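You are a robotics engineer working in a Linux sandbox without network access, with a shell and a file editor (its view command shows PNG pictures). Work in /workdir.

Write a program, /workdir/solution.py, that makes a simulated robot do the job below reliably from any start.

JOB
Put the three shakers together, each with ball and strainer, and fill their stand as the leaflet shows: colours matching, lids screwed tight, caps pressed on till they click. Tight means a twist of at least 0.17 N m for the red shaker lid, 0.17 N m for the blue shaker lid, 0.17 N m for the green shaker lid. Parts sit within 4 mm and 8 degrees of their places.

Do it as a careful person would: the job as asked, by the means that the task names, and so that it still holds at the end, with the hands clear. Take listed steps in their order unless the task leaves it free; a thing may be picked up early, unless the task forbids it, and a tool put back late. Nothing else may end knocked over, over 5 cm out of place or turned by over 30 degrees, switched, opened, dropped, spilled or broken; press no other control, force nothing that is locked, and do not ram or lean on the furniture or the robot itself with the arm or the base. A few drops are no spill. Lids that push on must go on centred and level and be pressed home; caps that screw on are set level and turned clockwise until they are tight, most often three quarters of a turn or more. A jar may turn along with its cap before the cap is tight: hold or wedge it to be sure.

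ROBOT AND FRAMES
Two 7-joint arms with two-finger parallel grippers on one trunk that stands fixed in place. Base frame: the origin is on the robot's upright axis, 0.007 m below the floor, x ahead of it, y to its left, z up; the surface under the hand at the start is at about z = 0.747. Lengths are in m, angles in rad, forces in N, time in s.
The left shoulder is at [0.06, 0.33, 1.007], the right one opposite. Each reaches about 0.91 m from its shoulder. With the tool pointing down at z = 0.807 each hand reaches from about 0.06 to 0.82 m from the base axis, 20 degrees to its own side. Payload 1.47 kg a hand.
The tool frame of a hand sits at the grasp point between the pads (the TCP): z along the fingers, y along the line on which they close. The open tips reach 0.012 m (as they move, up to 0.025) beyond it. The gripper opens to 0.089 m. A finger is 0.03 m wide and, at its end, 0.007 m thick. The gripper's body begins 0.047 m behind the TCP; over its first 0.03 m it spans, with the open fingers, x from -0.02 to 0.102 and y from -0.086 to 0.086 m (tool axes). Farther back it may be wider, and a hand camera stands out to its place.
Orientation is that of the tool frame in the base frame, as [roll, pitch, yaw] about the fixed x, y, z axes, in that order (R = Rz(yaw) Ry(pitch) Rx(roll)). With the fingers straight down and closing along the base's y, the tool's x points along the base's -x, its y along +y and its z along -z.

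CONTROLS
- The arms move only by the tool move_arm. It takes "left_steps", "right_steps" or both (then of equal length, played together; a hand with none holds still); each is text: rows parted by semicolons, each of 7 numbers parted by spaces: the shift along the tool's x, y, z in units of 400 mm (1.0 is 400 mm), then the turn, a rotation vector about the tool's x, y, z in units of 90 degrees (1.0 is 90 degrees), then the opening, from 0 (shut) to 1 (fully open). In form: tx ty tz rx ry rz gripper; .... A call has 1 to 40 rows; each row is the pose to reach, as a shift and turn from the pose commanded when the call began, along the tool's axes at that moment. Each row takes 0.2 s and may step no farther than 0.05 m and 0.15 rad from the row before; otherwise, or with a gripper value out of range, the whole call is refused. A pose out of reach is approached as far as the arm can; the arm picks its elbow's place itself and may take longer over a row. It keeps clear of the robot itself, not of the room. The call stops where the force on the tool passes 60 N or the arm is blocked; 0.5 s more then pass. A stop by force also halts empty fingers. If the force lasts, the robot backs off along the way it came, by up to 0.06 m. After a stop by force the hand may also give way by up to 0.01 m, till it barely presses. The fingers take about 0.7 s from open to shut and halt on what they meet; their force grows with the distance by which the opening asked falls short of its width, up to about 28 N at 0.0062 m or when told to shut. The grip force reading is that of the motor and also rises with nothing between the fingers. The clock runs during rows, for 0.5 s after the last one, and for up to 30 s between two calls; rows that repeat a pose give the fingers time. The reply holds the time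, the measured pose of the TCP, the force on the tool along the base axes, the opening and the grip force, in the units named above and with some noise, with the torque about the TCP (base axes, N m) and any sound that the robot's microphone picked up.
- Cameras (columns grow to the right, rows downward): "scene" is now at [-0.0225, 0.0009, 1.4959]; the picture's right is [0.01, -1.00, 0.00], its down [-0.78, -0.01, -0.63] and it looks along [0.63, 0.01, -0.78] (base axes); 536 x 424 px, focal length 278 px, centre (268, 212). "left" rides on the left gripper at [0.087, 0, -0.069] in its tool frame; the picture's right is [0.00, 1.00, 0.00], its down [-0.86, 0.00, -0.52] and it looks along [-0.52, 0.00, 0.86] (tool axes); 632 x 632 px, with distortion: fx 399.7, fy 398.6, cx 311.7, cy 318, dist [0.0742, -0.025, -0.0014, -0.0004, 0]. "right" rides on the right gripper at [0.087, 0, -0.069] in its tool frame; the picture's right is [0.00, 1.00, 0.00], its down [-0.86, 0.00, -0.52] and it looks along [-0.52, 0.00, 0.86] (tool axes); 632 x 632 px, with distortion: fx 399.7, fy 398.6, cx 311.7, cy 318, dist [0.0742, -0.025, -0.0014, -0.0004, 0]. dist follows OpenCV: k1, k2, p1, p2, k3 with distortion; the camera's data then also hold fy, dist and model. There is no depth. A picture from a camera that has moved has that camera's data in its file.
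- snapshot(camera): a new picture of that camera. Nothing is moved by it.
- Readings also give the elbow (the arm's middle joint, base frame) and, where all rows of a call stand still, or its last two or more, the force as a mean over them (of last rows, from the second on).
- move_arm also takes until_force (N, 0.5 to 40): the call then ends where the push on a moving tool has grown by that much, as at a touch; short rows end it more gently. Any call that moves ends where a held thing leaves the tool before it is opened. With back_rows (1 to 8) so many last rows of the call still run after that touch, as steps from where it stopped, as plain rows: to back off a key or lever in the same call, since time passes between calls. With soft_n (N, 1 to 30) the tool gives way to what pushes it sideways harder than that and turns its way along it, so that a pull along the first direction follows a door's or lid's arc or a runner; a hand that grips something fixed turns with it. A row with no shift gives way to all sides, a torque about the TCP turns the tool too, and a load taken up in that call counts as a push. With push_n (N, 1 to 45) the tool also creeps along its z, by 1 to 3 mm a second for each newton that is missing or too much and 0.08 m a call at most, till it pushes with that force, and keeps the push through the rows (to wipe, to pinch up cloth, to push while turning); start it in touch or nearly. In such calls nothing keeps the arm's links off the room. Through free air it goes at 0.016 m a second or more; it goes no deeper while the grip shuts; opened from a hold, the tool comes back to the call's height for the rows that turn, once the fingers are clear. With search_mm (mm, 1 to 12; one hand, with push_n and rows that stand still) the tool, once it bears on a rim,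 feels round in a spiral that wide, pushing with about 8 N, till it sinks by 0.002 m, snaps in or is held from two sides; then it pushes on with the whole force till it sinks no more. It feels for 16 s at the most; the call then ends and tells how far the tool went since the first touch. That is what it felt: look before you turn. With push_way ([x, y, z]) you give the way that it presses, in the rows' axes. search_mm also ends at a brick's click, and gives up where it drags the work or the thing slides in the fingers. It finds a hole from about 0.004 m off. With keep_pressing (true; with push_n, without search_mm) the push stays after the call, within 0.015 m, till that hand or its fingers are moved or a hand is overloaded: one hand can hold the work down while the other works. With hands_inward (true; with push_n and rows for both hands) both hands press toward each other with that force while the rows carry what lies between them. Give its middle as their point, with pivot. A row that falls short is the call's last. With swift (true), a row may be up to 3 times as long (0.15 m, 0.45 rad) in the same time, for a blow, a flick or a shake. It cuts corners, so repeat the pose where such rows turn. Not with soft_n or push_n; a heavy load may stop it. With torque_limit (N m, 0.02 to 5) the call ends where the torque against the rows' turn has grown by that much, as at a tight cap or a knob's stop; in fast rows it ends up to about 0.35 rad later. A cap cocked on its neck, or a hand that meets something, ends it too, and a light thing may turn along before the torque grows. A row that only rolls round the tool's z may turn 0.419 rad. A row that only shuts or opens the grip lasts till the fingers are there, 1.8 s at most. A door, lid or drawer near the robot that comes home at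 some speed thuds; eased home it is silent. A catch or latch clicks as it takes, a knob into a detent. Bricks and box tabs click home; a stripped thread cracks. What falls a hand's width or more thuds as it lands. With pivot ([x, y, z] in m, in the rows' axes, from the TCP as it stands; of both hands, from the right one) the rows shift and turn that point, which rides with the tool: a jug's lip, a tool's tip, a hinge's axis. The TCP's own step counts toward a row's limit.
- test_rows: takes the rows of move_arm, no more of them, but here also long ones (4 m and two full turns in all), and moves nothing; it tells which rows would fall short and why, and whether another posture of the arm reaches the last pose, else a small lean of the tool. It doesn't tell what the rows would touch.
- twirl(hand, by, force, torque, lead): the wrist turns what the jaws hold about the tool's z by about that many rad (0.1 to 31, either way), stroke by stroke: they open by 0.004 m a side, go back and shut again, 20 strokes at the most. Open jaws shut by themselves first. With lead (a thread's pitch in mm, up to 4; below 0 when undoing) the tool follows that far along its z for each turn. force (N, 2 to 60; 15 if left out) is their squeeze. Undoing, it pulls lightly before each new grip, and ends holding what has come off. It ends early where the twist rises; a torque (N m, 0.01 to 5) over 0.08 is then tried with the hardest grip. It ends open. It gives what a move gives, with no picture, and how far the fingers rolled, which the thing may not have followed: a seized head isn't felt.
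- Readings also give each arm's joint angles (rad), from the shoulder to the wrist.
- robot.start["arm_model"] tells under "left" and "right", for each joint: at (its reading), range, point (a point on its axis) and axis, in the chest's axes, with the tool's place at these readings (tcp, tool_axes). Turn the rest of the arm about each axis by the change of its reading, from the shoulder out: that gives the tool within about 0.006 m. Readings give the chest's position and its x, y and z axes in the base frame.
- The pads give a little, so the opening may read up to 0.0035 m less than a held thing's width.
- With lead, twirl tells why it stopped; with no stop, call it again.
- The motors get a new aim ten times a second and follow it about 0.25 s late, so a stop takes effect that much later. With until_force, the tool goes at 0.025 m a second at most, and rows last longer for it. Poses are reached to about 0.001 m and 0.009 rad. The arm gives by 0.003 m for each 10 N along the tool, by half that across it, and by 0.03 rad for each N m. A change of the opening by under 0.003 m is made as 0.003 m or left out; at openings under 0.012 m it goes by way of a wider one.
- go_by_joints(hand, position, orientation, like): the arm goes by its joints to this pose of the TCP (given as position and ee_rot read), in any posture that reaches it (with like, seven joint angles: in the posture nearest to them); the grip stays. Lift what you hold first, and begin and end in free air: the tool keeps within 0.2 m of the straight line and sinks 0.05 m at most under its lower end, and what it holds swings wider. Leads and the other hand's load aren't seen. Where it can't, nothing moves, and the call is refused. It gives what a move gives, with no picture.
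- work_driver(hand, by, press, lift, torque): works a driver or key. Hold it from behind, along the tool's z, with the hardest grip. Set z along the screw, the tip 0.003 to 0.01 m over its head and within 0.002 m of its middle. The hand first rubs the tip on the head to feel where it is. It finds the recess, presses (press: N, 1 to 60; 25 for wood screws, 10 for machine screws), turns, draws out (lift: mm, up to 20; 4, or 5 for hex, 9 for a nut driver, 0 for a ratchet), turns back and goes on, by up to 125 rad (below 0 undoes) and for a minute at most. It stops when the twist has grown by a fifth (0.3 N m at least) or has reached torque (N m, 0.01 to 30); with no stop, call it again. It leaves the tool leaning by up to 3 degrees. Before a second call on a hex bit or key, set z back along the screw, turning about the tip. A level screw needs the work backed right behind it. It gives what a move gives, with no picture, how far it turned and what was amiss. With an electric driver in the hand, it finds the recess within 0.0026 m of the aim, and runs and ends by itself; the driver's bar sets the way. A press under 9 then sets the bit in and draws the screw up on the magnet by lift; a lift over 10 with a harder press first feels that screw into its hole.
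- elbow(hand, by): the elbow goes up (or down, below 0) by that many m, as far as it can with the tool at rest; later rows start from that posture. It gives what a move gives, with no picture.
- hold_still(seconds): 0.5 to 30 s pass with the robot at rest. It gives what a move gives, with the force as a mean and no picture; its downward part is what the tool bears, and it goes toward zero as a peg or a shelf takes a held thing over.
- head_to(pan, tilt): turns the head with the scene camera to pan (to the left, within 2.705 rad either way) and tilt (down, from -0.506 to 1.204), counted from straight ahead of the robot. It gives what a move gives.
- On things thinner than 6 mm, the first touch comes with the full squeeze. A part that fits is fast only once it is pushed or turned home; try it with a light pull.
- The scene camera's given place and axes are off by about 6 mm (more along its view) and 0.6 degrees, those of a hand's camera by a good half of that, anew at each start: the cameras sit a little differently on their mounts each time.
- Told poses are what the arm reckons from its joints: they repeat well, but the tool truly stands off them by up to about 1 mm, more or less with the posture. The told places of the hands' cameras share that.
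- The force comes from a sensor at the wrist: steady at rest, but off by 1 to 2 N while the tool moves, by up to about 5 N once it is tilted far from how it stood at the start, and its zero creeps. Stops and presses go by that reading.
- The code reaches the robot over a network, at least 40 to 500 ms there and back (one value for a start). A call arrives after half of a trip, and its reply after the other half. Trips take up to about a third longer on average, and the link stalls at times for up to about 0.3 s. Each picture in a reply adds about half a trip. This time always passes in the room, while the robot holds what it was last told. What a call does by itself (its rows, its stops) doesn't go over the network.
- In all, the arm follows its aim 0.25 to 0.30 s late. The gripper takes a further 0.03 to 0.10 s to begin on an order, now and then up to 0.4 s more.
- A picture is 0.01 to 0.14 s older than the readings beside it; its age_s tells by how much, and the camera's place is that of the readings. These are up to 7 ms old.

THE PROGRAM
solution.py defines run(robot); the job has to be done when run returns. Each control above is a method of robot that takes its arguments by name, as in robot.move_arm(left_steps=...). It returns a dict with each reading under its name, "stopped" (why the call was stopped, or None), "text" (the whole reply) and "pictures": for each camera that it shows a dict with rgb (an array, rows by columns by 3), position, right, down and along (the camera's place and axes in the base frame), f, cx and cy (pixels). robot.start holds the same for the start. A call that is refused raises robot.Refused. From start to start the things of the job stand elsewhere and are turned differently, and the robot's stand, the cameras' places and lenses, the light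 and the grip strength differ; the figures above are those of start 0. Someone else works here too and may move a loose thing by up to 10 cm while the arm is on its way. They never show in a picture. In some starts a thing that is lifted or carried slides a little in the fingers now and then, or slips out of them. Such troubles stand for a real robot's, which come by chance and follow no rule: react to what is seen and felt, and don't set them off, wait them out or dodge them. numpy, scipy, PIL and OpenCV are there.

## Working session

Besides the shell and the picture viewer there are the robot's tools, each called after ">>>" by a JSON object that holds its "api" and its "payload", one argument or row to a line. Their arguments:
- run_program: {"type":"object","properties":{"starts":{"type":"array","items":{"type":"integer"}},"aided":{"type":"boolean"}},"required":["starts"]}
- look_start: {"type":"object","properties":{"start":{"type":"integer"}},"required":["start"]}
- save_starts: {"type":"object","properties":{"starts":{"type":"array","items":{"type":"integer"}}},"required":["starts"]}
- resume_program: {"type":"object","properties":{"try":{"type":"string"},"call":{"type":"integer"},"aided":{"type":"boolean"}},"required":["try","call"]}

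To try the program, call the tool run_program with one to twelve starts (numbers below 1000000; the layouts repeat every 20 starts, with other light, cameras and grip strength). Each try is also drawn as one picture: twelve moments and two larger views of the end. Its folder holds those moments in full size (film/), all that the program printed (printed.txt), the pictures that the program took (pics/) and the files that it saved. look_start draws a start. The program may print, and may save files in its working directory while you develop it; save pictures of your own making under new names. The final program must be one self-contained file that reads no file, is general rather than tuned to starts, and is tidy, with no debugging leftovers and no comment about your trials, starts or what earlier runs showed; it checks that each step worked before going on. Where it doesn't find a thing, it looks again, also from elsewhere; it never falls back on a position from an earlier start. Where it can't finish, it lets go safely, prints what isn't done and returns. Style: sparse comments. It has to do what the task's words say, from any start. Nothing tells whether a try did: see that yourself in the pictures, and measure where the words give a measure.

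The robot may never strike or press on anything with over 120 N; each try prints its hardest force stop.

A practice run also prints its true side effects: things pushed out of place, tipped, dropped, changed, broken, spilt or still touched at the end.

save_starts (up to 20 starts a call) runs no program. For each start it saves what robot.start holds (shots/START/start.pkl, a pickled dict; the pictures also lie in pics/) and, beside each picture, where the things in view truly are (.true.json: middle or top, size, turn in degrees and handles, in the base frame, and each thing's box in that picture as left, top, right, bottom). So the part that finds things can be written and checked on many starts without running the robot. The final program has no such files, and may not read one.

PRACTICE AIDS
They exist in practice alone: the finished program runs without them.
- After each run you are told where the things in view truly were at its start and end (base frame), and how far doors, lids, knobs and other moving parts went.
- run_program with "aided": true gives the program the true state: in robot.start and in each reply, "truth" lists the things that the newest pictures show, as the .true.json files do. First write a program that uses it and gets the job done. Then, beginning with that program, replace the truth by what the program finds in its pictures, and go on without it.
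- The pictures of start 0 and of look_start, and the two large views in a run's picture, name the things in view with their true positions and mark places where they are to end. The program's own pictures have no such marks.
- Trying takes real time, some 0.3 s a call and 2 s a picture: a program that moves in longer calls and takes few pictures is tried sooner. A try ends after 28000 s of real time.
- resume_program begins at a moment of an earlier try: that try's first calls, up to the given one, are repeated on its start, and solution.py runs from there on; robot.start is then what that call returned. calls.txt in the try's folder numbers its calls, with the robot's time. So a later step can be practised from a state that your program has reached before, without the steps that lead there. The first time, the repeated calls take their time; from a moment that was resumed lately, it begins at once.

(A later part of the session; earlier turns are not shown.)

```bash
cd /workdir && sed -n 420,520p src/e_job.py; cat src/d_table.py
```

```text
        holder.jaws(OPEN)
        self.rise(holder, 0.13)
        if not (tight and home):
            raise Moved(f"the {lid} is not tight yet")
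        shaker.kind, shaker.contents[-1].fast = "shaker", True

    def press_cap(self, colour):
        """Presses on the cap with the shut finger tips until it clicks."""
        shaker = self.table.vessel(colour)
        cap = shaker.contents[-1]
        choice = self.choose(seated(cap, shaker), shaker)
        if choice is None:
            raise Trouble(f"the {cap} is out of reach")
        hand, pose = choice.hand, Pose(UP, choice.yaw_from, 1.3 * choice.tilt)
        tip = pose.axes @ (-0.015 * np.sign(pose.tilt), 0, tip_length(0))
        hand.opening, hand.heard = OPEN, ""
        self.travel(hand, hand.within_reach(replace(pose, place=shaker.at(shaker.height + HOVER) - tip)))
        self.sight(hand.look(), shaker)
        pose.place = shaker.at(shaker.height) - tip
        hand.jaws(0.001)
        hand.go(pose.shifted(UP * 0.012), step=0.015)
        above = hand.lower(pose.shifted(-UP * 0.006), 0.002) - 0.006
        dev_say(hand, f"   cap top {above * 1000:.1f} t{pose.tilt}")  #DEV
        for force in (15, 30, 45):
            if above < 0.007 and not cap.fast:
                hand.play([hand.pose] * 8, push_n=force, push_way=(-UP @ pose.axes).tolist())
                dev_say(hand, f"   press {force} {(hand.tool[0][2] - pose.place[2]) * 1000:.1f}", True)  #DEV
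                cap.fast = "snap" in hand.heard
        self.rise(hand)
        if not cap.fast and above < -0.002:
            self.table.unpack(shaker)
            raise Trouble(f"the {cap} is not on its spout")
        if not cap.fast:
            raise Moved(f"the {cap} didn't click")

    def steps(self):
        """Each step as (name, whether it is done, how to do it)."""
        table = self.table
        vessels, tub = [table.vessel(colour) for colour in COLOURS], table.get("tub")[0]

        def adding(kind, vessel):
            return f"{vessel.colour} shaker's {kind}", len(vessel.contents) > FILLING.index(kind), partial(self.add, kind, vessel.colour)

        def is_fast(kind, vessel):
            return any(part.fast for part in vessel.contents if part.kind == kind)

        fallen = [thing for thing in table.things if table.is_loose(thing) and thing.fallen]
        for thing in sorted(fallen, key=lambda thing: not self.choose(thing, thing)):
            yield f"{thing} upright", False, partial(self.stand_up, thing)
        yield "stand within reach", table.ready, self.place_stand
        for cup in sorted(vessels, key=lambda cup: -cup.foot[0]):
            yield f"{cup.colour} cup in the stand", table.in_its_hole(cup) or len(cup.contents) > 1, partial(self.transfer, cup, table.stand)
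        for kind, cup in product(("ball", "strainer"), vessels):
            yield adding(kind, cup)
        for shaker in vessels:
            yield adding("lid", shaker)
            yield f"{shaker.colour} lid tight", is_fast("lid", shaker), partial(self.tighten, shaker.colour)
            yield f"{shaker.colour} shaker in the stand", table.in_its_hole(shaker), partial(self.transfer, shaker, table.stand)
        for shaker in vessels:
            yield adding("cap", shaker)
            yield f"{shaker.colour} cap clicked", is_fast("cap", shaker), partial(self.press_cap, shaker.colour)
        yield "tub in the stand", table.in_its_hole(tub), partial(self.transfer, tub, table.stand)

    def left_to_do(self):
        return {name: action for name, done, action in self.steps() if not done}

    def work(self):
        """Does the first open step until none is left. After trouble, and at the end, it looks over the whole table."""
        attempts, looked = Counter(), True
        while (todo := self.left_to_do()) or not looked:
            name, action = next(iter(todo.items()), ("last look", self.survey))
            attempts[name] += 1
            if attempts[name] > 8:
                raise Trouble(f"the step '{name}' keeps failing")
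            try:
                action()
                looked = not todo
            except Trouble as trouble:
                print(f"{name}: {trouble}")
                if not todo:
                    raise
                if not isinstance(trouble, Moved) or any(hand.load for hand in self.hands):
                    self.free_hands()
                    self.survey()


def run(robot):
    job = Job(robot)
    dev_start(job)  #DEV
    try:
        job.wake()
        job.survey()
        job.work()
        print("All three shakers and the tub are in the stand.")
    except Trouble as trouble:
        with suppress(Trouble):
            job.free_hands()
        undone = "the whole job" if job.table.area is None else ", ".join(job.left_to_do()) or "the last check"
        print(f"Stopped because {trouble}. Not done: {undone}.")


def seated(thing, base):
    """The thing as it would sit in the stand, on a cup, or at the place of a stand-in of its own kind."""
    if base.kind == "stand":
        foot = base.world(np.array([HOLES[thing.colour][0], 0, HOLE_FLOOR]))
    else:
        foot = base.at(0 if base.kind == thing.kind else SEATS[thing.kind])
    return Thing(thing.kind, thing.colour, foot)


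class Table:
    """The things on the table, each where it was last seen."""

    def __init__(self):
        self.floor = 0.745
        self.things, self.lookalikes = [], []
        self.area = None
        self.ready = False

    def get(self, kind, colour=None):
        return [thing for thing in self.things if thing.kind == kind and thing.colour in (colour, "white", "wire", "wood")]

    def vessel(self, colour):
        return next(thing for thing in self.things if thing.colour == colour and thing.height > 0.1)

    def pack(self, vessel, part):
        self.things.remove(part)
        vessel.contents += (part,)
        vessel.kind = STAGES[len(vessel.contents)]

    def unpack(self, vessel):
        self.things.append(seated(vessel.contents[-1], vessel))
        vessel.contents = vessel.contents[:-1]
        vessel.kind = "shaker" if vessel.kind == "capped shaker" else "cup"

    def besides(self, *some):
        return [thing for thing in self.things if thing not in some]

    @property
    def stand(self):
        return self.get("stand")[0]

    def in_stand(self, thing):
        return self.stand.distance(thing.at(0.01)) < 0

    def in_its_hole(self, thing):
        return np.linalg.norm(thing.foot - seated(thing, self.stand).foot) < 0.008 and thing.lean < 0.1

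    def is_loose(self, thing):
        return thing.kind in DRUMS and not self.in_stand(thing)

    def free_places(self, thing, least=0.02):
        """The thing as it would stand at the free places among the parts, roomy and handy ones first."""
        feet = corners(np.arange(0.3, 0.85, 0.02), np.arange(-0.6, 0.6, 0.02), [self.floor])
        feet = feet[[cv2.pointPolygonTest(self.area, (x, y), False) > 0 for x, y, _ in feet]]
        room = np.min([other.distance(feet + UP * 0.002) for other in self.besides(thing)], axis=0) - thing.radius
        cost = np.linalg.norm(feet[:, :2] - (0.5, 0.0), axis=1) + 6 * np.maximum(0, 0.06 - room)
        return [Thing(thing.kind, thing.colour, feet[i]) for i in np.argsort(cost) if room[i] > least]

    def discover(self, views, overview):
        """Finds all things for the first time, and with them the table's height and the cameras' errors."""
        balance_colours(views, self.floor)
        self.things = [spot_leaflet(overview, self.floor), spot_stand(views, self.floor)]
        if None in self.things:
            raise Trouble("the stand or the leaflet is not to be seen")
        kit = [(kind, colour) for kind in ("cup", "lid", "cap") for colour in COLOURS] + [("tub", "white")] + [("strainer", "white")] * 3
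        self.search(views, [Thing(*part, None) for part in kit], roughly=True)
        if calibrate(views, self.things) > 0.8:
            raise Trouble("the views don't agree")
        self.floor = self.stand.foot[2]
        self.things[0] = fit(views + [overview], self.things[0], TURNING, 0.015, self.things[1:])[0]
        self.take_stock(views)
        self.search(views, [Thing("ball", "wire", None) for _ in COLOURS], roughly=True)
        hits = [hit for view in views for hit in spot(view, "ball", self.floor)]
        self.lookalikes = [thing for score, thing in agree(views, hits, self.things) if score > 0.2]
        feet = np.vstack([thing.foot for thing in self.things[1:]] + [self.stand.skin()])
        self.area = cv2.convexHull(feet[:, :2].astype(np.float32))

    def confirm(self, views, thing, spread=STANDING, others=None, least=SURE):
        """Looks for a thing at its last place and, if it is there, notes the place anew."""
        spread = TURNING if thing.kind == "stand" or thing.fallen else spread
        others = self.besides(thing) if others is None else others
        seen, share = fit(views, thing, spread, 0.004, others)
        if share < 0.75:
            seen, share = max((seen, share), fit(views, thing, spread, 0.012, others), key=lambda result: result[1])
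        dev_seen(views, thing, seen, share)  #DEV
        if share > least:
            thing.put(seen)
        return share > least

    def take_stock(self, views, doubtful=()):
        stand = self.stand
        if not self.confirm(views, stand):
            riders = [(thing, stand.local(thing.foot)) for thing in self.things[2:] if self.in_stand(thing)]
            stand.put(spot_stand(views, self.floor) or stand)
            if not self.confirm(views, stand):
                raise Trouble("the stand is not to be seen")
            for thing, place in riders:
                thing.foot = stand.world(place)
        loose = list(filter(self.is_loose, self.things))
        doubtful = [thing for thing in loose if thing in doubtful or thing.bottom > self.floor + 0.004]
        self.search(views, [thing for thing in self.things[2:] if thing in doubtful
                            or not self.confirm(views, thing, least=0.6 if thing in loose and thing.kind in RESTS else SURE)])

    def search(self, views, missing, roughly=False):
        """Finds things wherever and however they lie; a rough search only finds those that stand on the table."""
        known = self.besides(*missing)

        @cache
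        def hits(kind, level):
            return [hit for view in views for hit in spot(view, kind, level, roughly)]

        for thing in missing:
            family = "cup" if thing.kind in ("lid", "cap") else thing.kind
            on_stand = [] if roughly else [hit for hit in hits(family, self.floor + self.stand.height) if self.stand.distance(hit[1].foot) < 0.002]
            rated = agree(views, [hit for hit in hits(family, self.floor) + on_stand if str(hit[1]) == str(thing)], known + self.lookalikes)
            rated = [(score, seen) for score, seen in rated[:2] if score > 0.27]
            if thing.kind in RESTS and not roughly:
                poses = [replace(thing, foot=seen.foot, axes=seen.axes) for _, seen in rated]
                rated = [weigh(views, pose, TUMBLING, known) for pose in (*poses, *spot_fallen(views, thing, self.floor, known))]
            score, seen = max((hit for hit in rated if hit[1].bottom > self.floor - 0.005), key=lambda hit: hit[0], default=(0, None))
            dev_found(thing, rated, roughly)  #DEV
            if score > 0:
                level = seen.bottom if seen.bottom > self.floor + 0.005 else self.floor
                thing.put(seen if seen.fallen else Thing(thing.kind, thing.colour, np.array([*seen.middle[:2], level])))
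                known.append(thing)
        self.things += [thing for thing in known if thing not in self.things]
        for thing in missing:
            if thing not in known:
                raise Trouble(f"the {thing} is not to be seen")
```

```bash
cd /workdir && sed -n 1,175p src/a_model.py
```

```text
"""Puts the three shakers together and fills their stand, in the order of the leaflet."""
from collections import Counter
from contextlib import suppress
from dataclasses import dataclass, field, replace
from functools import cache, partial
from itertools import product, takewhile

import cv2
import numpy as np
from scipy.spatial.transform import Rotation

UP = np.array([0.0, 0.0, 1.0])
COLOURS = ("red", "blue", "green")
SIDES = {"left": 1, "right": -1}
OPEN = 0.0887
CAMERA = np.array([0.087, 0.0, -0.069])
FINGER_EDGES = (((0.0151, 0.0507, 0.0101), (0.0151, 0.0467, 0.0101), 7),
                ((0.011, 0.04444, 0.0102), (-0.011, 0.04444, 0.0102), 13),
                ((-0.0148, 0.0446, 0.006), (-0.0148, 0.0446, -0.02), 13))

# Round parts are stacks of drums (radius, bottom, top); rings are edges (radius, height) on top,
# with a negative radius where the material lies outside.
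DRUMS = {
    "cup": ((0.024, 0.0, 0.141), (0.02625, 0.141, 0.155)),
    "ball": ((0.0172, 0.0, 0.0344),),
    "strainer": ((0.0225, 0.0, 0.003), (0.006, 0.003, 0.021)),
    "lid": ((0.0298, 0.0, 0.026), (0.0095, 0.026, 0.042)),
    "cap": ((0.0131, 0.0, 0.018),),
    "tub": ((0.026, 0.0, 0.068), (0.027, 0.068, 0.084)),
    "loose shaker": ((0.024, 0.0, 0.148), (0.0298, 0.148, 0.174), (0.0095, 0.174, 0.19)),
    "shaker": ((0.024, 0.0, 0.142), (0.0298, 0.142, 0.168), (0.0095, 0.168, 0.184)),
    "capped shaker": ((0.024, 0.0, 0.142), (0.0298, 0.142, 0.168), (0.0131, 0.168, 0.188)),
}
RINGS = {
    "cup": ((-0.0235, 0.155), (-0.0212, 0.142), (0.0212, 0.004)),
    "strainer": ((-0.01965, 0.003),),
    "lid": ((-0.0077, 0.042),),
    "loose shaker": ((-0.0077, 0.19),),
    "shaker": ((-0.0077, 0.184),),
    "tub": ((0.027, 0.084),),
}
UNDER_RINGS = {"strainer": -0.01965, "lid": -0.0273, "cap": -0.0105, "tub": 0.026}
TUB_BAND = ((0.026, 0.04, -1), (0.027, 0.068, 1))
# The leans at which a part comes to rest after a fall.
RESTS = {"cup": (1.56,), "strainer": (0, 2.31), "lid": (0, 1.57, 2.49, 3.14), "cap": (0, 1.57, 3.14), "tub": (1.56,),
         "loose shaker": (1.53,), "shaker": (1.53,)}
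BOXES = {"stand": (0.178, 0.045, 0.032), "leaflet": (0.212, 0.15, 0.26)}
LEAFLET_LEAN = 1.047
HOLES = {"red": (-0.135, 0.0253), "blue": (-0.045, 0.0253), "green": (0.045, 0.0253), "white": (0.135, 0.0273)}
HOLE_FLOOR = 0.008
BORE, BEVEL = 0.0215, 0.002
FILLING = ("ball", "strainer", "lid", "cap")
STAGES = ("cup", "cup", "cup", "loose shaker", "capped shaker")

# Width between the pads, height of the grip and how far the finger tips reach past the part's axis.
GRIPS = {
    "cup": (0.0515, 0.147, 0.02),
    "ball": (0.0344, 0.0, 0.012),
    "strainer": (0.0121, 0.0, 0.012),
    "lid": (0.0593, 0.017, 0.012),
    "cap": (0.0267, 0.014, 0.012),
    "tub": (0.054, 0.076, 0.018),
    "loose shaker": (0.0593, 0.162, 0.018),
    "shaker": (0.0593, 0.156, 0.018),
    "stand": (0.024, 0.026, 0.012),
}
RIM_GRIP = (0.045, 0.0015, 0.008)
SIDE_GRIP = (0.0471, 0.08, 0.016)
SCREW_GRIP = (0.0593, 0.156, 0.011)
SEATS = {"ball": 0.154, "strainer": 0.142, "lid": 0.148, "cap": 0.172}
TILTS = (0.0, 0.2, -0.25, 0.4, 0.6, 0.8, 1.0, 1.2)
MID_TILT = 0.35
MOST_TILT = {"cup": 1.2, "ball": 1.0, "strainer": 0.8, "lid": 0.8, "cap": 0.6, "tub": 1.0, "loose shaker": 1.0, "shaker": 1.0}
GAPE, LET_GO = 0.024, 0.012
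PITCH, TIGHT = 0.004, 0.4
FINGER_ROOM, LINK_RADIUS = 0.0055, 0.042
HOVER = 0.045
NUDGES = ((0, 0), (0, 0), (0.0018, 0), (-0.0018, 0), (0, 0.0015), (0, -0.0015))
# Height over the rim, shift and lean of a part that dips one side past the rim, is drawn against it and levels out.
HOOK = ((0.009, -0.003, 0.15), (0.0015, -0.003, 0.15), (0.0015, 0.002, 0.15), (-0.003, 0.002, 0.0), (-0.003, 0.0, 0.0))
REST = (0.0, -0.68, -0.38, 2.2, -0.24, 1.59, -0.34)

# How far a fit may shift and turn a thing, and the share of an outline that proves it.
STANDING = (0.01, 0.01, 0.001, 0, 0, 0)
TURNING = (0.01, 0.01, 0, 0, 0, 0.1)
SLIDING = (0.003, 0, 0.003, 0, 0.1, 0)
FREE = (0.003, 0.003, 0.003, 0.1, 0.1, 0)
TUMBLING = (0.01, 0.01, 0.002, 0.03, 0.03, 0.3)
HALF_TURN = np.array([0, 0, 0, 0, 0, np.pi])
SURE = 0.35

# Camera places, yaws and tilts from which the left hand looks over the table; the right one mirrors them.
SURVEY = ((0.38, 0.42, 1.15, 0, 0.54), (0.58, 0.44, 1.15, 0, 0.54), (0.77, 0.4, 1.16, 0, 0.65),
          (0.76, 0.13, 1.16, -0.2, 0.65), (0.56, 0.12, 1.15, -0.2, 0.54), (0.38, 0.13, 1.15, -0.2, 0.54),
          (0.5, 0.08, 1.13, -1.9, 0.3), (0.6, 0.3, 1.11, 1.2, 0.25), (0.58, 0.28, 1.33, 0, 0.6))
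LOG = []  #DEV


class Trouble(Exception):
    """A step went wrong; it may be tried again."""


class Moved(Trouble):
    """A thing was found at a new place; the step has to be planned again."""


def unit(v):
    return v / np.maximum(np.linalg.norm(v, axis=-1, keepdims=True), 1e-12)


def turn(rotvec):
    return cv2.Rodrigues(np.asarray(rotvec, float))[0]


def gap(a, b):
    return float(np.hypot(a[0] - b[0], a[1] - b[1]))


def wrap(angle):
    return (angle + np.pi) % (2 * np.pi) - np.pi


def circle(radius, z, start=0.0, end=2 * np.pi, n=49):
    a = np.linspace(start, end, n)
    return np.stack([abs(radius) * np.cos(a), radius * np.sin(a), np.full(n, z)], -1)


def corners(xs, ys, zs):
    return np.array([(x, y, z) for x in xs for y in ys for z in zs])


def tip_length(width):
    """How far the finger tips stand beyond the TCP at this opening."""
    return np.sqrt(0.055 ** 2 - (width / 2 - 0.0089) ** 2) - 0.030


@dataclass(eq=False)
class Thing:
    kind: str
    colour: str
    foot: np.ndarray
    axes: np.ndarray = field(default_factory=lambda: np.eye(3))
    contents: tuple = ()
    fast: bool = False

    def __str__(self):
        return f"{self.colour} {self.kind}" if self.colour in COLOURS else self.kind

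    @property
    def height(self):
        return BOXES[self.kind][2] if self.kind in BOXES else DRUMS[self.kind][-1][2]

    @property
    def radius(self):
        return np.hypot(*BOXES[self.kind][:2]) if self.kind in BOXES else max(d[0] for d in DRUMS[self.kind])

    @property
    def lean(self):
        return np.arccos(np.clip(self.axes[2, 2], -1, 1))

    @property
    def fallen(self):
        return self.lean > 0.4

    @property
    def grip(self):
        return RIM_GRIP if self.kind == "strainer" and self.fallen else GRIPS[self.kind]

    @property
    def middle(self):
        return self.at(self.height / 2)

    @property
    def bottom(self):
        drums = DRUMS.get(self.kind, ((0, 0, 0),))
```

```bash
cd /workdir && for s in 87 90; do echo == $s; tail -25 runs/033_start$s/log.txt | cut -c1-220; tail -12 runs/033_start$s/calls.txt | cut -c1-260; done; ls runs/033_start84; cat dev/devlog.py
```

```text
== 87
   set above -0.5 |#386 942s
   #389 seen green lid d(-0.2 -0.1 -1.1) lean0.7 q0.95 err(-0.4 -0.1 0.0) tt0
   #395 seen green loose shaker d(0.2 0.0 -1.8) lean0.0 q0.98 err(0.2 0.2 -1.2) tt0
   #399 seen green loose shaker d(0.1 1.3 0.1) lean0.0 q0.84 err(0.3 1.5 -1.1) tt0
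   #401 seen green loose shaker d(0.4 1.0 0.2) lean0.0 q0.77 err(0.6 1.2 -1.0) tt0
holding left yaw -1.57 q [ 2.396 -1.292 -2.042  2.087  1.056  0.613 -2.683] elbow [0.304  0.4909 1.0651] |#401 975s
   #404 seen green lid d(-0.3 -1.6 1.7) lean0.0 q0.98 err(0.2 -0.4 1.1) tt0
   ! #407 ['stopped: the twist at the wrist rose to the torque asked for']
   twirl the twist at the wrist rose to the torque asked for 9.146 dz -3.1 |#407 1028s
   #410 seen green lid d(0.9 5.8 -6.1) lean0.0 q0.97 err(0.1 0.4 1.0) tt0
   lid at 141.9 |#410 1034s
green shaker [ 0.5   -0.016] -> stand [0.737 0.073] left t0.4 y-0.7 -1.0 |#414 1048s
   #416 seen green shaker d(0.4 0.8 -1.1) lean0.0 q0.96 err(-0.4 0.2 -0.5) tt0
   #418 seen green shaker d(0.4 0.1 0.2) lean0.0 q0.89 err(-0.0 0.3 -0.3) tt0
   #420 seen green shaker d(0.6 -0.7 1.1) lean0.0 q0.90 err(0.2 -0.5 0.6) tt0
   ! #422 ['left hand out of reach, approached as far as the arm can: row 2 (row 2: joint 1 at its end (1 is at the shoulder); short by 0.026 m and 0.0 rad)']
   ! #423 ['left hand out of reach, approached as far as the arm can: row 1 (row 1: joint 1 at its end (1 is at the shoulder); short by 0.014 m and 0.0 rad)']
>> #423 green shaker in the stand: the left arm fell short
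   ! #424 ['left hand out of reach, approached as far as the arm can: row 2 (row 2: joint 1 at its end (1 is at the shoulder); short by 0.013 m and 0.0 rad)']
   ! #425 ['left hand out of reach, approached as far as the arm can: row 3 (row 3: joint 1 at its end (1 is at the shoulder); short by 0.024 m and 0.035 rad)']
   ! #426 ['left hand out of reach, approached as far as the arm can: row 3 (row 3: joint 1 at its end (1 is at the shoulder); short by 0.024 m and 0.035 rad)']
   ! #431 ['left hand out of reach, approached as far as the arm can: row 1 (row 1: joint 1 at its end (1 is at the shoulder); short by 0.009 m and 0.017 rad)']
   ! #433 ['left hand out of reach, approached as far as the arm can: row 1 (row 1: joint 1 at its end (1 is at the shoulder); short by 0.025 m and 0.0 rad)']
>> #433 Stopped because the left arm fell short (out of reach). Not done: green shaker in the stand, red shaker's cap, red cap clicked, blue shaker's cap, blue cap clicked, green shaker's cap, green cap clicked, tub in t
cpu 78
422 1062.9 s move_arm
423 1064.0 s move_arm
424 1065.3 s move_arm
425 1067.0 s move_arm
426 1068.5 s move_arm
427 1073.6 s move_arm
428 1075.3 s move_arm
429 1077.3 s move_arm
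430 1079.0 s move_arm
431 1080.1 s move_arm
432 1081.4 s move_arm
433 1082.5 s move_arm
== 90
   #344 seen blue lid d(-0.1 1.4 -1.7) lean1.6 q0.84 err(-0.3 -0.4 -0.4) tt0
   #350 seen blue loose shaker d(-0.3 1.6 -2.0) lean0.0 q0.98 err(-0.1 0.3 -1.2) tt0
   #354 seen blue loose shaker d(0.4 0.9 0.7) lean0.0 q0.93 err(0.3 1.3 -0.4) tt0
   #356 seen blue loose shaker d(-0.6 1.1 -0.4) lean0.0 q0.65 err(-0.7 1.4 -1.5) tt0
holding left yaw -1.35 q [ 2.128 -1.328 -2.004  2.316  1.293  0.485 -2.998] elbow [0.253  0.551  1.0559] |#356 798s
   #359 seen blue lid d(0.1 -1.3 1.1) lean0.0 q0.87 err(-0.6 0.1 0.1) tt0
   ! #362 ['stopped: the twist at the wrist rose to the torque asked for']
   twirl the twist at the wrist rose to the torque asked for 9.355 dz -5.4 |#362 849s
   #365 seen blue lid d(-0.4 2.1 -5.0) lean0.0 q0.76 err(-0.1 0.2 1.0) tt0
   lid at 142.3 |#365 855s
blue shaker [0.48  0.043] -> stand [0.721 0.114] left t0.2 y-0.6 -0.9 |#369 867s
   #371 seen blue shaker d(1.0 -0.8 -0.3) lean0.0 q0.94 err(-0.1 -0.6 -0.0) tt0
   #373 seen blue shaker d(0.3 0.1 0.3) lean0.0 q0.79 err(0.2 -0.5 0.2) tt0
   #375 seen blue shaker d(0.4 0.0 0.3) lean0.0 q0.93 err(0.4 -0.6 0.3) tt0
   ! #377 ['left hand out of reach, approached as far as the arm can: row 5 (row 5: joint 1 at its end (1 is at the shoulder); short by 0.026 m and 0.035 rad)']
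   ! #378 ['left hand out of reach, approached as far as the arm can: row 3 (row 3: joint 1 at its end (1 is at the shoulder); short by 0.027 m and 0.035 rad)']
>> #378 blue shaker in the stand: the left arm fell short
   ! #379 ['left hand out of reach, approached as far as the arm can: row 1 (row 1: joint 1 at its end (1 is at the shoulder); short by 0.006 m and 0.017 rad)']
   ! #380 ['left hand out of reach, approached as far as the arm can: row 3 (row 3: joint 1 at its end (1 is at the shoulder); short by 0.027 m and 0.0 rad)']
   ! #381 ['left hand out of reach, approached as far as the arm can: row 3 (row 3: joint 1 at its end (1 is at the shoulder); short by 0.023 m and 0.0 rad)']
   ! #385 ['left hand out of reach, approached as far as the arm can: row 3 (row 3: joint 1 at its end (1 is at the shoulder); short by 0.012 m and 0.017 rad)']
   ! #386 ['left hand out of reach, approached as far as the arm can: row 1 (row 1: joint 1 at its end (1 is at the shoulder); short by 0.03 m and 0.0 rad)']
   ! #388 ['left hand out of reach, approached as far as the arm can: row 1 (row 1: joint 1 at its end (1 is at the shoulder); short by 0.027 m and 0.017 rad)']
>> #388 Stopped because the left arm fell short (out of reach). Not done: blue shaker in the stand, green shaker's lid, green lid tight, red shaker's cap, red cap clicked, blue shaker's cap, blue cap clicked, green shake
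cpu 88
377 881.5 s move_arm
378 882.8 s move_arm
379 883.8 s move_arm
380 885.2 s move_arm
381 886.5 s move_arm
382 890.1 s move_arm
383 891.6 s move_arm
384 893.4 s move_arm
385 894.8 s move_arm
386 895.8 s move_arm
387 896.9 s move_arm
388 897.9 s move_arm
log.txt
pics
printed.txt
solution.py


# ---- development aids
import pickle, time, traceback
DEV = dict(views=[], truth=None, job=None, out=None, lines=[], calls=0)
def dlog(s):
    DEV['lines'].append(s)
    if DEV['job']:
        with open('log.txt', 'a') as f: f.write(s + '\n')
def flat(t): return dict(vars(t), contents=(1,) * len(t.contents))
def mm(v): return '(' + ' '.join('%.1f' % (1000 * x) for x in v) + ')'
def dev_true(thing):
    t = DEV['truth'] or []
    t = t['things'] if isinstance(t, dict) else t
    key = {'shaker': 'cup', 'capped shaker': 'cup', 'loose shaker': 'cup'}.get(thing.kind, thing.kind)
    mid = thing.at(0.0775) if key == 'cup' else thing.middle
    c = [x for x in t if x['name'].endswith(key) and (thing.colour not in COLOURS or x['name'].startswith(thing.colour))]
    if not c: return ''
    x = min(c, key=lambda x: np.linalg.norm(x['centre'] - mid))
    return ' err%s tt%s' % (mm(mid - x['centre']), x['tilt'])
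def dev_seen(views, thing, seen, share):
    LOG.append((thing, share, seen))
    if len(views) == 1:
        dlog('   #%d seen %s d%s lean%.1f q%.2f%s' % (DEV['calls'], thing, mm(seen.foot - thing.foot), np.degrees(seen.lean), share, dev_true(seen)))
        DEV['views'][-1]['fits'].append(('seen', flat(thing)))
    elif share < 0.6 or gap(seen.foot, thing.foot) > 0.003:
        dlog('   #%d stock %s d%s q%.2f' % (DEV['calls'], thing, mm(seen.foot - thing.foot), share))
def dev_held(hand, thing, seen, share, tag='   held'):
    A = turn(UP * hand.pose.yaw)
    dlog('%s #%d %s d%s lean%.1f q%.2f%s' % (tag, DEV['calls'], thing, mm((seen.foot - thing.foot) @ A), np.degrees(seen.lean), share, dev_true(seen)))
    DEV['views'][-1]['fits'].append((tag.strip(), flat(thing)))
def dev_say(hand, s, force=False):
    dlog('%s |#%d %.0fs%s%s' % (s, DEV['calls'], hand.link.reply['time_s'], ' F%s T%s' % (hand.reading('contact_force').round(0).tolist(), hand.reading('torque').round(2).tolist()) if force else '', hand.heard))
class Spy:
    def __init__(s, robot): s.robot = robot
    def __getattr__(s, k):
        f = getattr(s.robot, k)
        if k in ('start', 'Refused'): return f
        def g(**kw):
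            r = f(**kw); DEV['calls'] += 1
            hp = [l for l in r['text'].split('\n') if l.startswith('hardest press')]
            if hp and hp != DEV.get('hp'): DEV['hp'] = hp; print('PRESS', hp[0][-6:])
            if k == 'snapshot':
                DEV['truth'] = r.get('truth'); j = DEV['job']; h = {h.name: h for h in j.hands}.get(kw['camera'])
                if h: DEV['views'].append(dict(call=DEV['calls'], hand=h.name, tool=h.tool, width=float(h.reading('width')), truth=r.get('truth'), fits=[], things=[flat(t) for t in j.table.things if t], floor=j.table.floor))
            elif 'heard' in r['text'] or (r['stopped'] and not ({'until_force', 'torque_limit'} & set(kw))) or 'out of reach' in r['text'] or 'blocked' in r['text']:
                dlog('   ! #%d %s' % (DEV['calls'], [l[:150] for l in r['text'].split('\n') if not l.startswith(('left_', 'right_', 'time_s', 'chest', 'head ', 'left joints', 'right joints', 'truth', 'stops so', 'hardest press', 'strokes', 'fingers rolled'))]))
            return r
        return g
def dev_start(job): DEV['job'] = job
_run, _print = run, print
def print(*a): _print(*a); dlog('>> #%d ' % DEV['calls'] + ' '.join(map(str, a)))
def run(robot):
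    t0 = time.process_time()
    try: _run(Spy(robot))
    except Exception as e:
        dlog(traceback.format_exc()); _print('CRASH', repr(e))
    j = DEV['job']; dlog('cpu %.0f' % (time.process_time() - t0))
    pickle.dump(dict(views=DEV['views'], area=j.table.area, cams={h.name: vars(h.camera) for h in j.hands}), open('dev.pkl', 'wb'))
def dev_found(thing, rated, roughly):
    if roughly or not DEV['job'] or DEV['job'].table.area is None: return
    rated = sorted(rated, key=lambda h: -h[0]); b = rated[0][1] if rated else None
    alt = [r for r in rated if r[1].axes[:, 2] @ b.axes[:, 2] < .9 or gap(r[1].foot, b.foot) > .05][:1]
    dlog('   #%d found %s ' % (DEV['calls'], thing) + ' | '.join('%.2f %s l%.2f y%.1f' % (s, t.middle.round(3), t.lean, np.arctan2(t.axes[1, 2], t.axes[0, 2])) for s, t in rated[:1] + alt))
```

```bash
cd /workdir && for s in 84 85 86 88 92 93; do echo == $s; wc -l runs/033_start$s/log.txt; tail -3 runs/033_start$s/log.txt | cut -c1-200; tail -3 runs/033_start$s/printed.txt; ls runs/033_start$s/pics | wc -l; ls -la --time-style=full-iso runs/033_start$s/log.txt; done; grep -h holding runs/033*/log.txt runs/024*/log.txt | cut -c1-160; df -h /workdir | tail -1; du -sh runs
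```

```text
== 84
2 runs/033_start84/log.txt
   #49 stock blue cup d(3.2 1.4 0.2) q0.92
   #49 stock green cup d(1.3 -5.0 0.2) q0.84
44
-rw-r--r-- 1 agent agent 88 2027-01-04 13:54:35.896359160 +0000 runs/033_start84/log.txt
== 85
3 runs/033_start85/log.txt
   #51 stock red cup d(-2.4 3.9 -0.7) q0.78
   #51 stock blue cup d(-0.1 4.7 -0.2) q0.84
   #51 stock green cup d(2.0 3.7 0.6) q0.82
44
-rw-r--r-- 1 agent agent 133 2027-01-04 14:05:17.048389811 +0000 runs/033_start85/log.txt
== 86
44
== 88
44
== 92
1 runs/033_start92/log.txt
   #51 stock red cup d(-1.3 -3.7 0.1) q0.83
44
-rw-r--r-- 1 agent agent 44 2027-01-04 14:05:15.156455905 +0000 runs/033_start92/log.txt
== 93
44
holding left yaw -1.57 q [ 2.379 -1.319 -2.023  2.091  1.009  0.586 -2.655] elbow [0.302  0.4961 1.0582] |#247 550s
holding left yaw -1.57 q [ 2.405 -1.283 -2.054  2.07   1.052  0.635 -2.672] elbow [0.3051 0.4891 1.067 ] |#325 765s
holding left yaw -1.57 q [ 2.396 -1.292 -2.042  2.087  1.056  0.613 -2.683] elbow [0.304  0.4909 1.0651] |#401 975s
holding left yaw -1.57 q [ 2.51  -1.304 -2.033  2.025  1.14   0.581 -2.721] elbow [0.321  0.463  1.0621] |#269 615s
holding left yaw -1.57 q [ 2.332 -1.278 -2.04   2.119  1.002  0.628 -2.642] elbow [0.292  0.5059 1.069 ] |#345 830s
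holding left yaw -1.57 q [ 2.334 -1.293 -2.042  2.108  0.986  0.634 -2.635] elbow [0.2931 0.506  1.0651] |#424 1055s
holding left yaw -1.35 q [ 2.145 -1.304 -2.018  2.311  1.321  0.513 -3.011] elbow [0.256  0.5469 1.0631] |#283 608s
holding left yaw -1.35 q [ 2.128 -1.328 -2.004  2.316  1.293  0.485 -2.998] elbow [0.253  0.551  1.0559] |#356 798s
holding right yaw 1.57 q [ 2.19  -1.319 -2.051  2.206  0.866  0.628 -2.609] elbow [ 0.2661 -0.539   1.0559] |#250 521s
holding right yaw 1.57 q [ 2.178 -1.33  -2.051  2.203  0.836  0.635 -2.59 ] elbow [ 0.2639 -0.5419  1.0531] |#324 714s
holding right yaw 1.57 q [ 2.187 -1.314 -2.056  2.206  0.862  0.639 -2.606] elbow [ 0.265  -0.54    1.0578] |#408 936s
holding left yaw -1.57 q [ 2.117 -1.763 -1.922  2.318  0.115  0.246 -2.08 ] elbow [0.25   0.5469 0.933 ] |#291 577s
holding left yaw -1.57 q [ 2.119 -1.761 -1.92   2.321  0.122  0.244 -2.086] elbow [0.2501 0.547  0.9339] |#362 746s
holding left yaw -1.57 q [ 2.149 -1.702 -1.899  2.182  0.188  0.382 -2.091] elbow [0.2591 0.5449 0.9522] |#452 945s
holding right yaw 1.57 q [ 2.016 -1.792 -1.997  2.386 -0.021  0.26  -2.026] elbow [ 0.224 -0.563  0.921] |#295 598s
holding right yaw 1.57 q [ 1.997 -1.815 -2.005  2.382 -0.099  0.272 -1.969] elbow [ 0.2192 -0.564   0.9152] |#369 784s
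holding left yaw -1.57 q [ 2.004 -1.817 -2.002  2.375 -0.093  0.272 -1.97 ] elbow [0.2199 0.5632 0.9139] |#460 995s
holding left yaw -1.57 q [ 1.873 -1.641 -2.021  2.402  0.154  0.443 -2.161] elbow [0.191  0.5939 0.964 ] |#259 513s
holding left yaw -1.57 q [ 1.785 -1.831 -2.053  2.393 -0.283  0.452 -1.84 ] elbow [0.1641 0.5911 0.9078] |#331 692s
holding left yaw -1.57 q [ 1.78  -1.841 -2.051  2.388 -0.304  0.463 -1.829] elbow [0.163  0.59   0.9059] |#403 876s
holding left yaw -1.57 q [ 2.199 -1.73  -1.895  2.166  0.19   0.337 -2.107] elbow [0.2691 0.533  0.9439] |#234 445s
holding left yaw -1.8 q [ 2.346 -1.581 -1.941  1.939  0.276  0.709 -2.108] elbow [0.3    0.5051 0.9851] |#308 622s
holding left yaw -1.8 q [ 2.346 -1.576 -1.943  1.932  0.288  0.716 -2.114] elbow [0.2999 0.5052 0.986 ] |#398 820s
holding left yaw -1.57 q [ 2.089 -1.677 -1.911  2.204  0.192  0.422 -2.091] elbow [0.2459 0.557  0.9582] |#307 618s
holding left yaw -1.57 q [ 2.098 -1.653 -1.913  2.211  0.251  0.417 -2.136] elbow [0.2491 0.556  0.9651] |#379 789s
holding left yaw -1.57 q [ 2.107 -1.635 -1.913  2.206  0.286  0.426 -2.162] elbow [0.251 0.555 0.971] |#461 977s
holding left yaw -1.57 q [ 2.265 -1.922 -1.862  2.117 -0.244  0.272 -1.787] elbow [0.2709 0.505  0.892 ] |#253 558s
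holding left yaw -1.57 q [ 2.14  -1.719 -1.904  2.189  0.175  0.37  -2.093] elbow [0.257 0.545 0.947] |#325 751s
holding left yaw -1.57 q [ 2.143 -1.716 -1.904  2.189  0.168  0.37  -2.084] elbow [0.257  0.5451 0.9479] |#398 950s
holding left yaw -1.35 q [ 1.885 -1.874 -2.014  2.431 -0.094  0.106 -2.007] elbow [0.19   0.5749 0.8979] |#254 487s
holding left yaw -1.57 q [ 2.445 -1.878 -1.784  1.868 -0.07   0.363 -1.874] elbow [0.3049 0.4681 0.9079] |#355 787s
holding left yaw -1.57 q [ 2.485 -1.749 -1.822  1.855  0.253  0.374 -2.1  ] elbow [0.318  0.4639 0.9419] |#429 985s
holding left yaw -1.57 q [ 2.693 -1.625 -1.892  1.463  0.463  0.623 -2.149] elbow [0.344  0.412  0.9751] |#500 1176s
holding right yaw 1.57 q [ 2.004 -1.73  -1.946  2.344  0.068  0.339 -2.04 ] elbow [ 0.224  -0.5689  0.9422] |#313 656s
holding right yaw 1.57 q [ 1.99  -1.681 -1.937  2.283  0.126  0.428 -2.063] elbow [ 0.223  -0.574   0.9561] |#384 842s
holding right yaw 1.57 q [ 1.988 -1.693 -1.937  2.278  0.091  0.44  -2.037] elbow [ 0.222 -0.574  0.953] |#459 1043s
holding left yaw -1.57 q [ 1.911 -1.789 -2.087  2.56  -0.072  0.178 -2.059] elbow [0.1971 0.5791 0.9179] |#318 656s
holding left yaw -1.57 q [ 1.972 -1.698 -2.018  2.55   0.344  0.187 -2.368] elbow [0.2159 0.5759 0.947 ] |#391 833s
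holding left yaw -1.57 q [ 1.934 -1.747 -2.058  2.566  0.115  0.175 -2.199] elbow [0.204  0.5789 0.9319] |#464 1008s
/dev/vda        252G  5.1G   77G   7% /
3.2G	runswc: runs/033_start86/log.txt: No such file or directory
tail: cannot open 'runs/033_start86/log.txt' for reading: No such file or directory
ls: cannot access 'runs/033_start86/log.txt': No such file or directory
wc: runs/033_start88/log.txt: No such file or directory
tail: cannot open 'runs/033_start88/log.txt' for reading: No such file or directory
ls: cannot access 'runs/033_start88/log.txt': No such file or directory
wc: runs/033_start93/log.txt: No such file or directory
tail: cannot open 'runs/033_start93/log.txt' for reading: No such file or directory
ls: cannot access 'runs/033_start93/log.txt': No such file or directory
```

```bash
cd /workdir && grep -n "arm room\|no room\|-> blue cup" runs/033_start89/log.txt | cut -c1-200; grep -h "arm room" runs/033_start{84,85,86,87,88,90,91,92,93}/log.txt | cut -c1-200; grep -h PRESS runs/033*/printed.txt
```

```text
33:ball [0.469 0.318] -> blue cup [ 0.662 -0.005] left t0.4 y-0.0 -0.5 |#111 254s thud
54:strainer [0.825 0.104] -> blue cup [ 0.661 -0.005] left t0.6 y-0.5 -0.5 |#155 352s
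56:   ! arm room 0.045 [ 0.175  0.96   0.145  1.26   0.094  0.34  -0.339] |#157 357s
57:>> #157 blue shaker's strainer: the left arm has no room
58:strainer [0.824 0.105] -> blue cup [ 0.661 -0.005] left t0.8 y-0.5 -0.5 |#157 357s
60:   ! arm room 0.044 [ 0.058  0.96   0.307  1.436  0.117  0.003 -0.473] |#159 360s
61:>> #159 blue shaker's strainer: the left arm has no room
62:strainer [0.824 0.104] -> blue cup [ 0.661 -0.005] left t0.6 y-0.5 -0.5 |#159 360s
64:   ! arm room 0.044 [ 0.171  0.965  0.148  1.264  0.105  0.333 -0.36 ] |#161 364s
65:>> #161 blue shaker's strainer: the left arm has no room
66:strainer [0.824 0.105] -> blue cup [ 0.661 -0.005] left t0.8 y-0.5 -0.5 |#161 364s
68:   ! arm room 0.044 [ 0.061  0.958  0.304  1.438  0.129  0.002 -0.48 ] |#163 368s
69:>> #163 blue shaker's strainer: the left arm has no room
70:strainer [0.824 0.105] -> blue cup [ 0.661 -0.005] left t0.6 y-0.5 -0.5 |#163 368s
72:   ! arm room 0.044 [ 0.185  0.963  0.127  1.26   0.112  0.34  -0.349] |#165 372s
73:>> #165 blue shaker's strainer: the left arm has no room
74:strainer [0.824 0.105] -> blue cup [ 0.661 -0.005] left t0.8 y-0.5 -0.5 |#165 372s
76:   ! arm room 0.044 [ 0.058  0.962  0.309  1.435  0.141 -0.002 -0.492] |#167 375s
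77:>> #167 blue shaker's strainer: the left arm has no room
78:strainer [0.824 0.105] -> blue cup [ 0.661 -0.005] left t0.6 y-0.5 -0.5 |#167 375s
80:   ! arm room 0.044 [ 0.157  0.967  0.169  1.264  0.047  0.337 -0.316] |#172 394s
81:>> #172 blue shaker's strainer: the left arm has no room
82:strainer [0.824 0.104] -> blue cup [ 0.661 -0.005] left t0.8 y-0.5 -0.5 |#172 394s
84:   ! arm room 0.047 [ 0.051  0.965  0.311  1.436  0.066 -0.003 -0.426] |#174 398s
136:blue cup [ 0.661 -0.005] -> blue cup [0.5 0. ] left t0.2 y-0.7 -0.6 |#297 720s
143:blue lid [ 0.536 -0.34 ] -> blue cup [0.501 0.   ] right t0.0 y0.8 0.6 |#312 748sgrep: runs/033_start86/log.txt: No such file or directory
grep: runs/033_start88/log.txt: No such file or directory
grep: runs/033_start93/log.txt: No such file or directory
```

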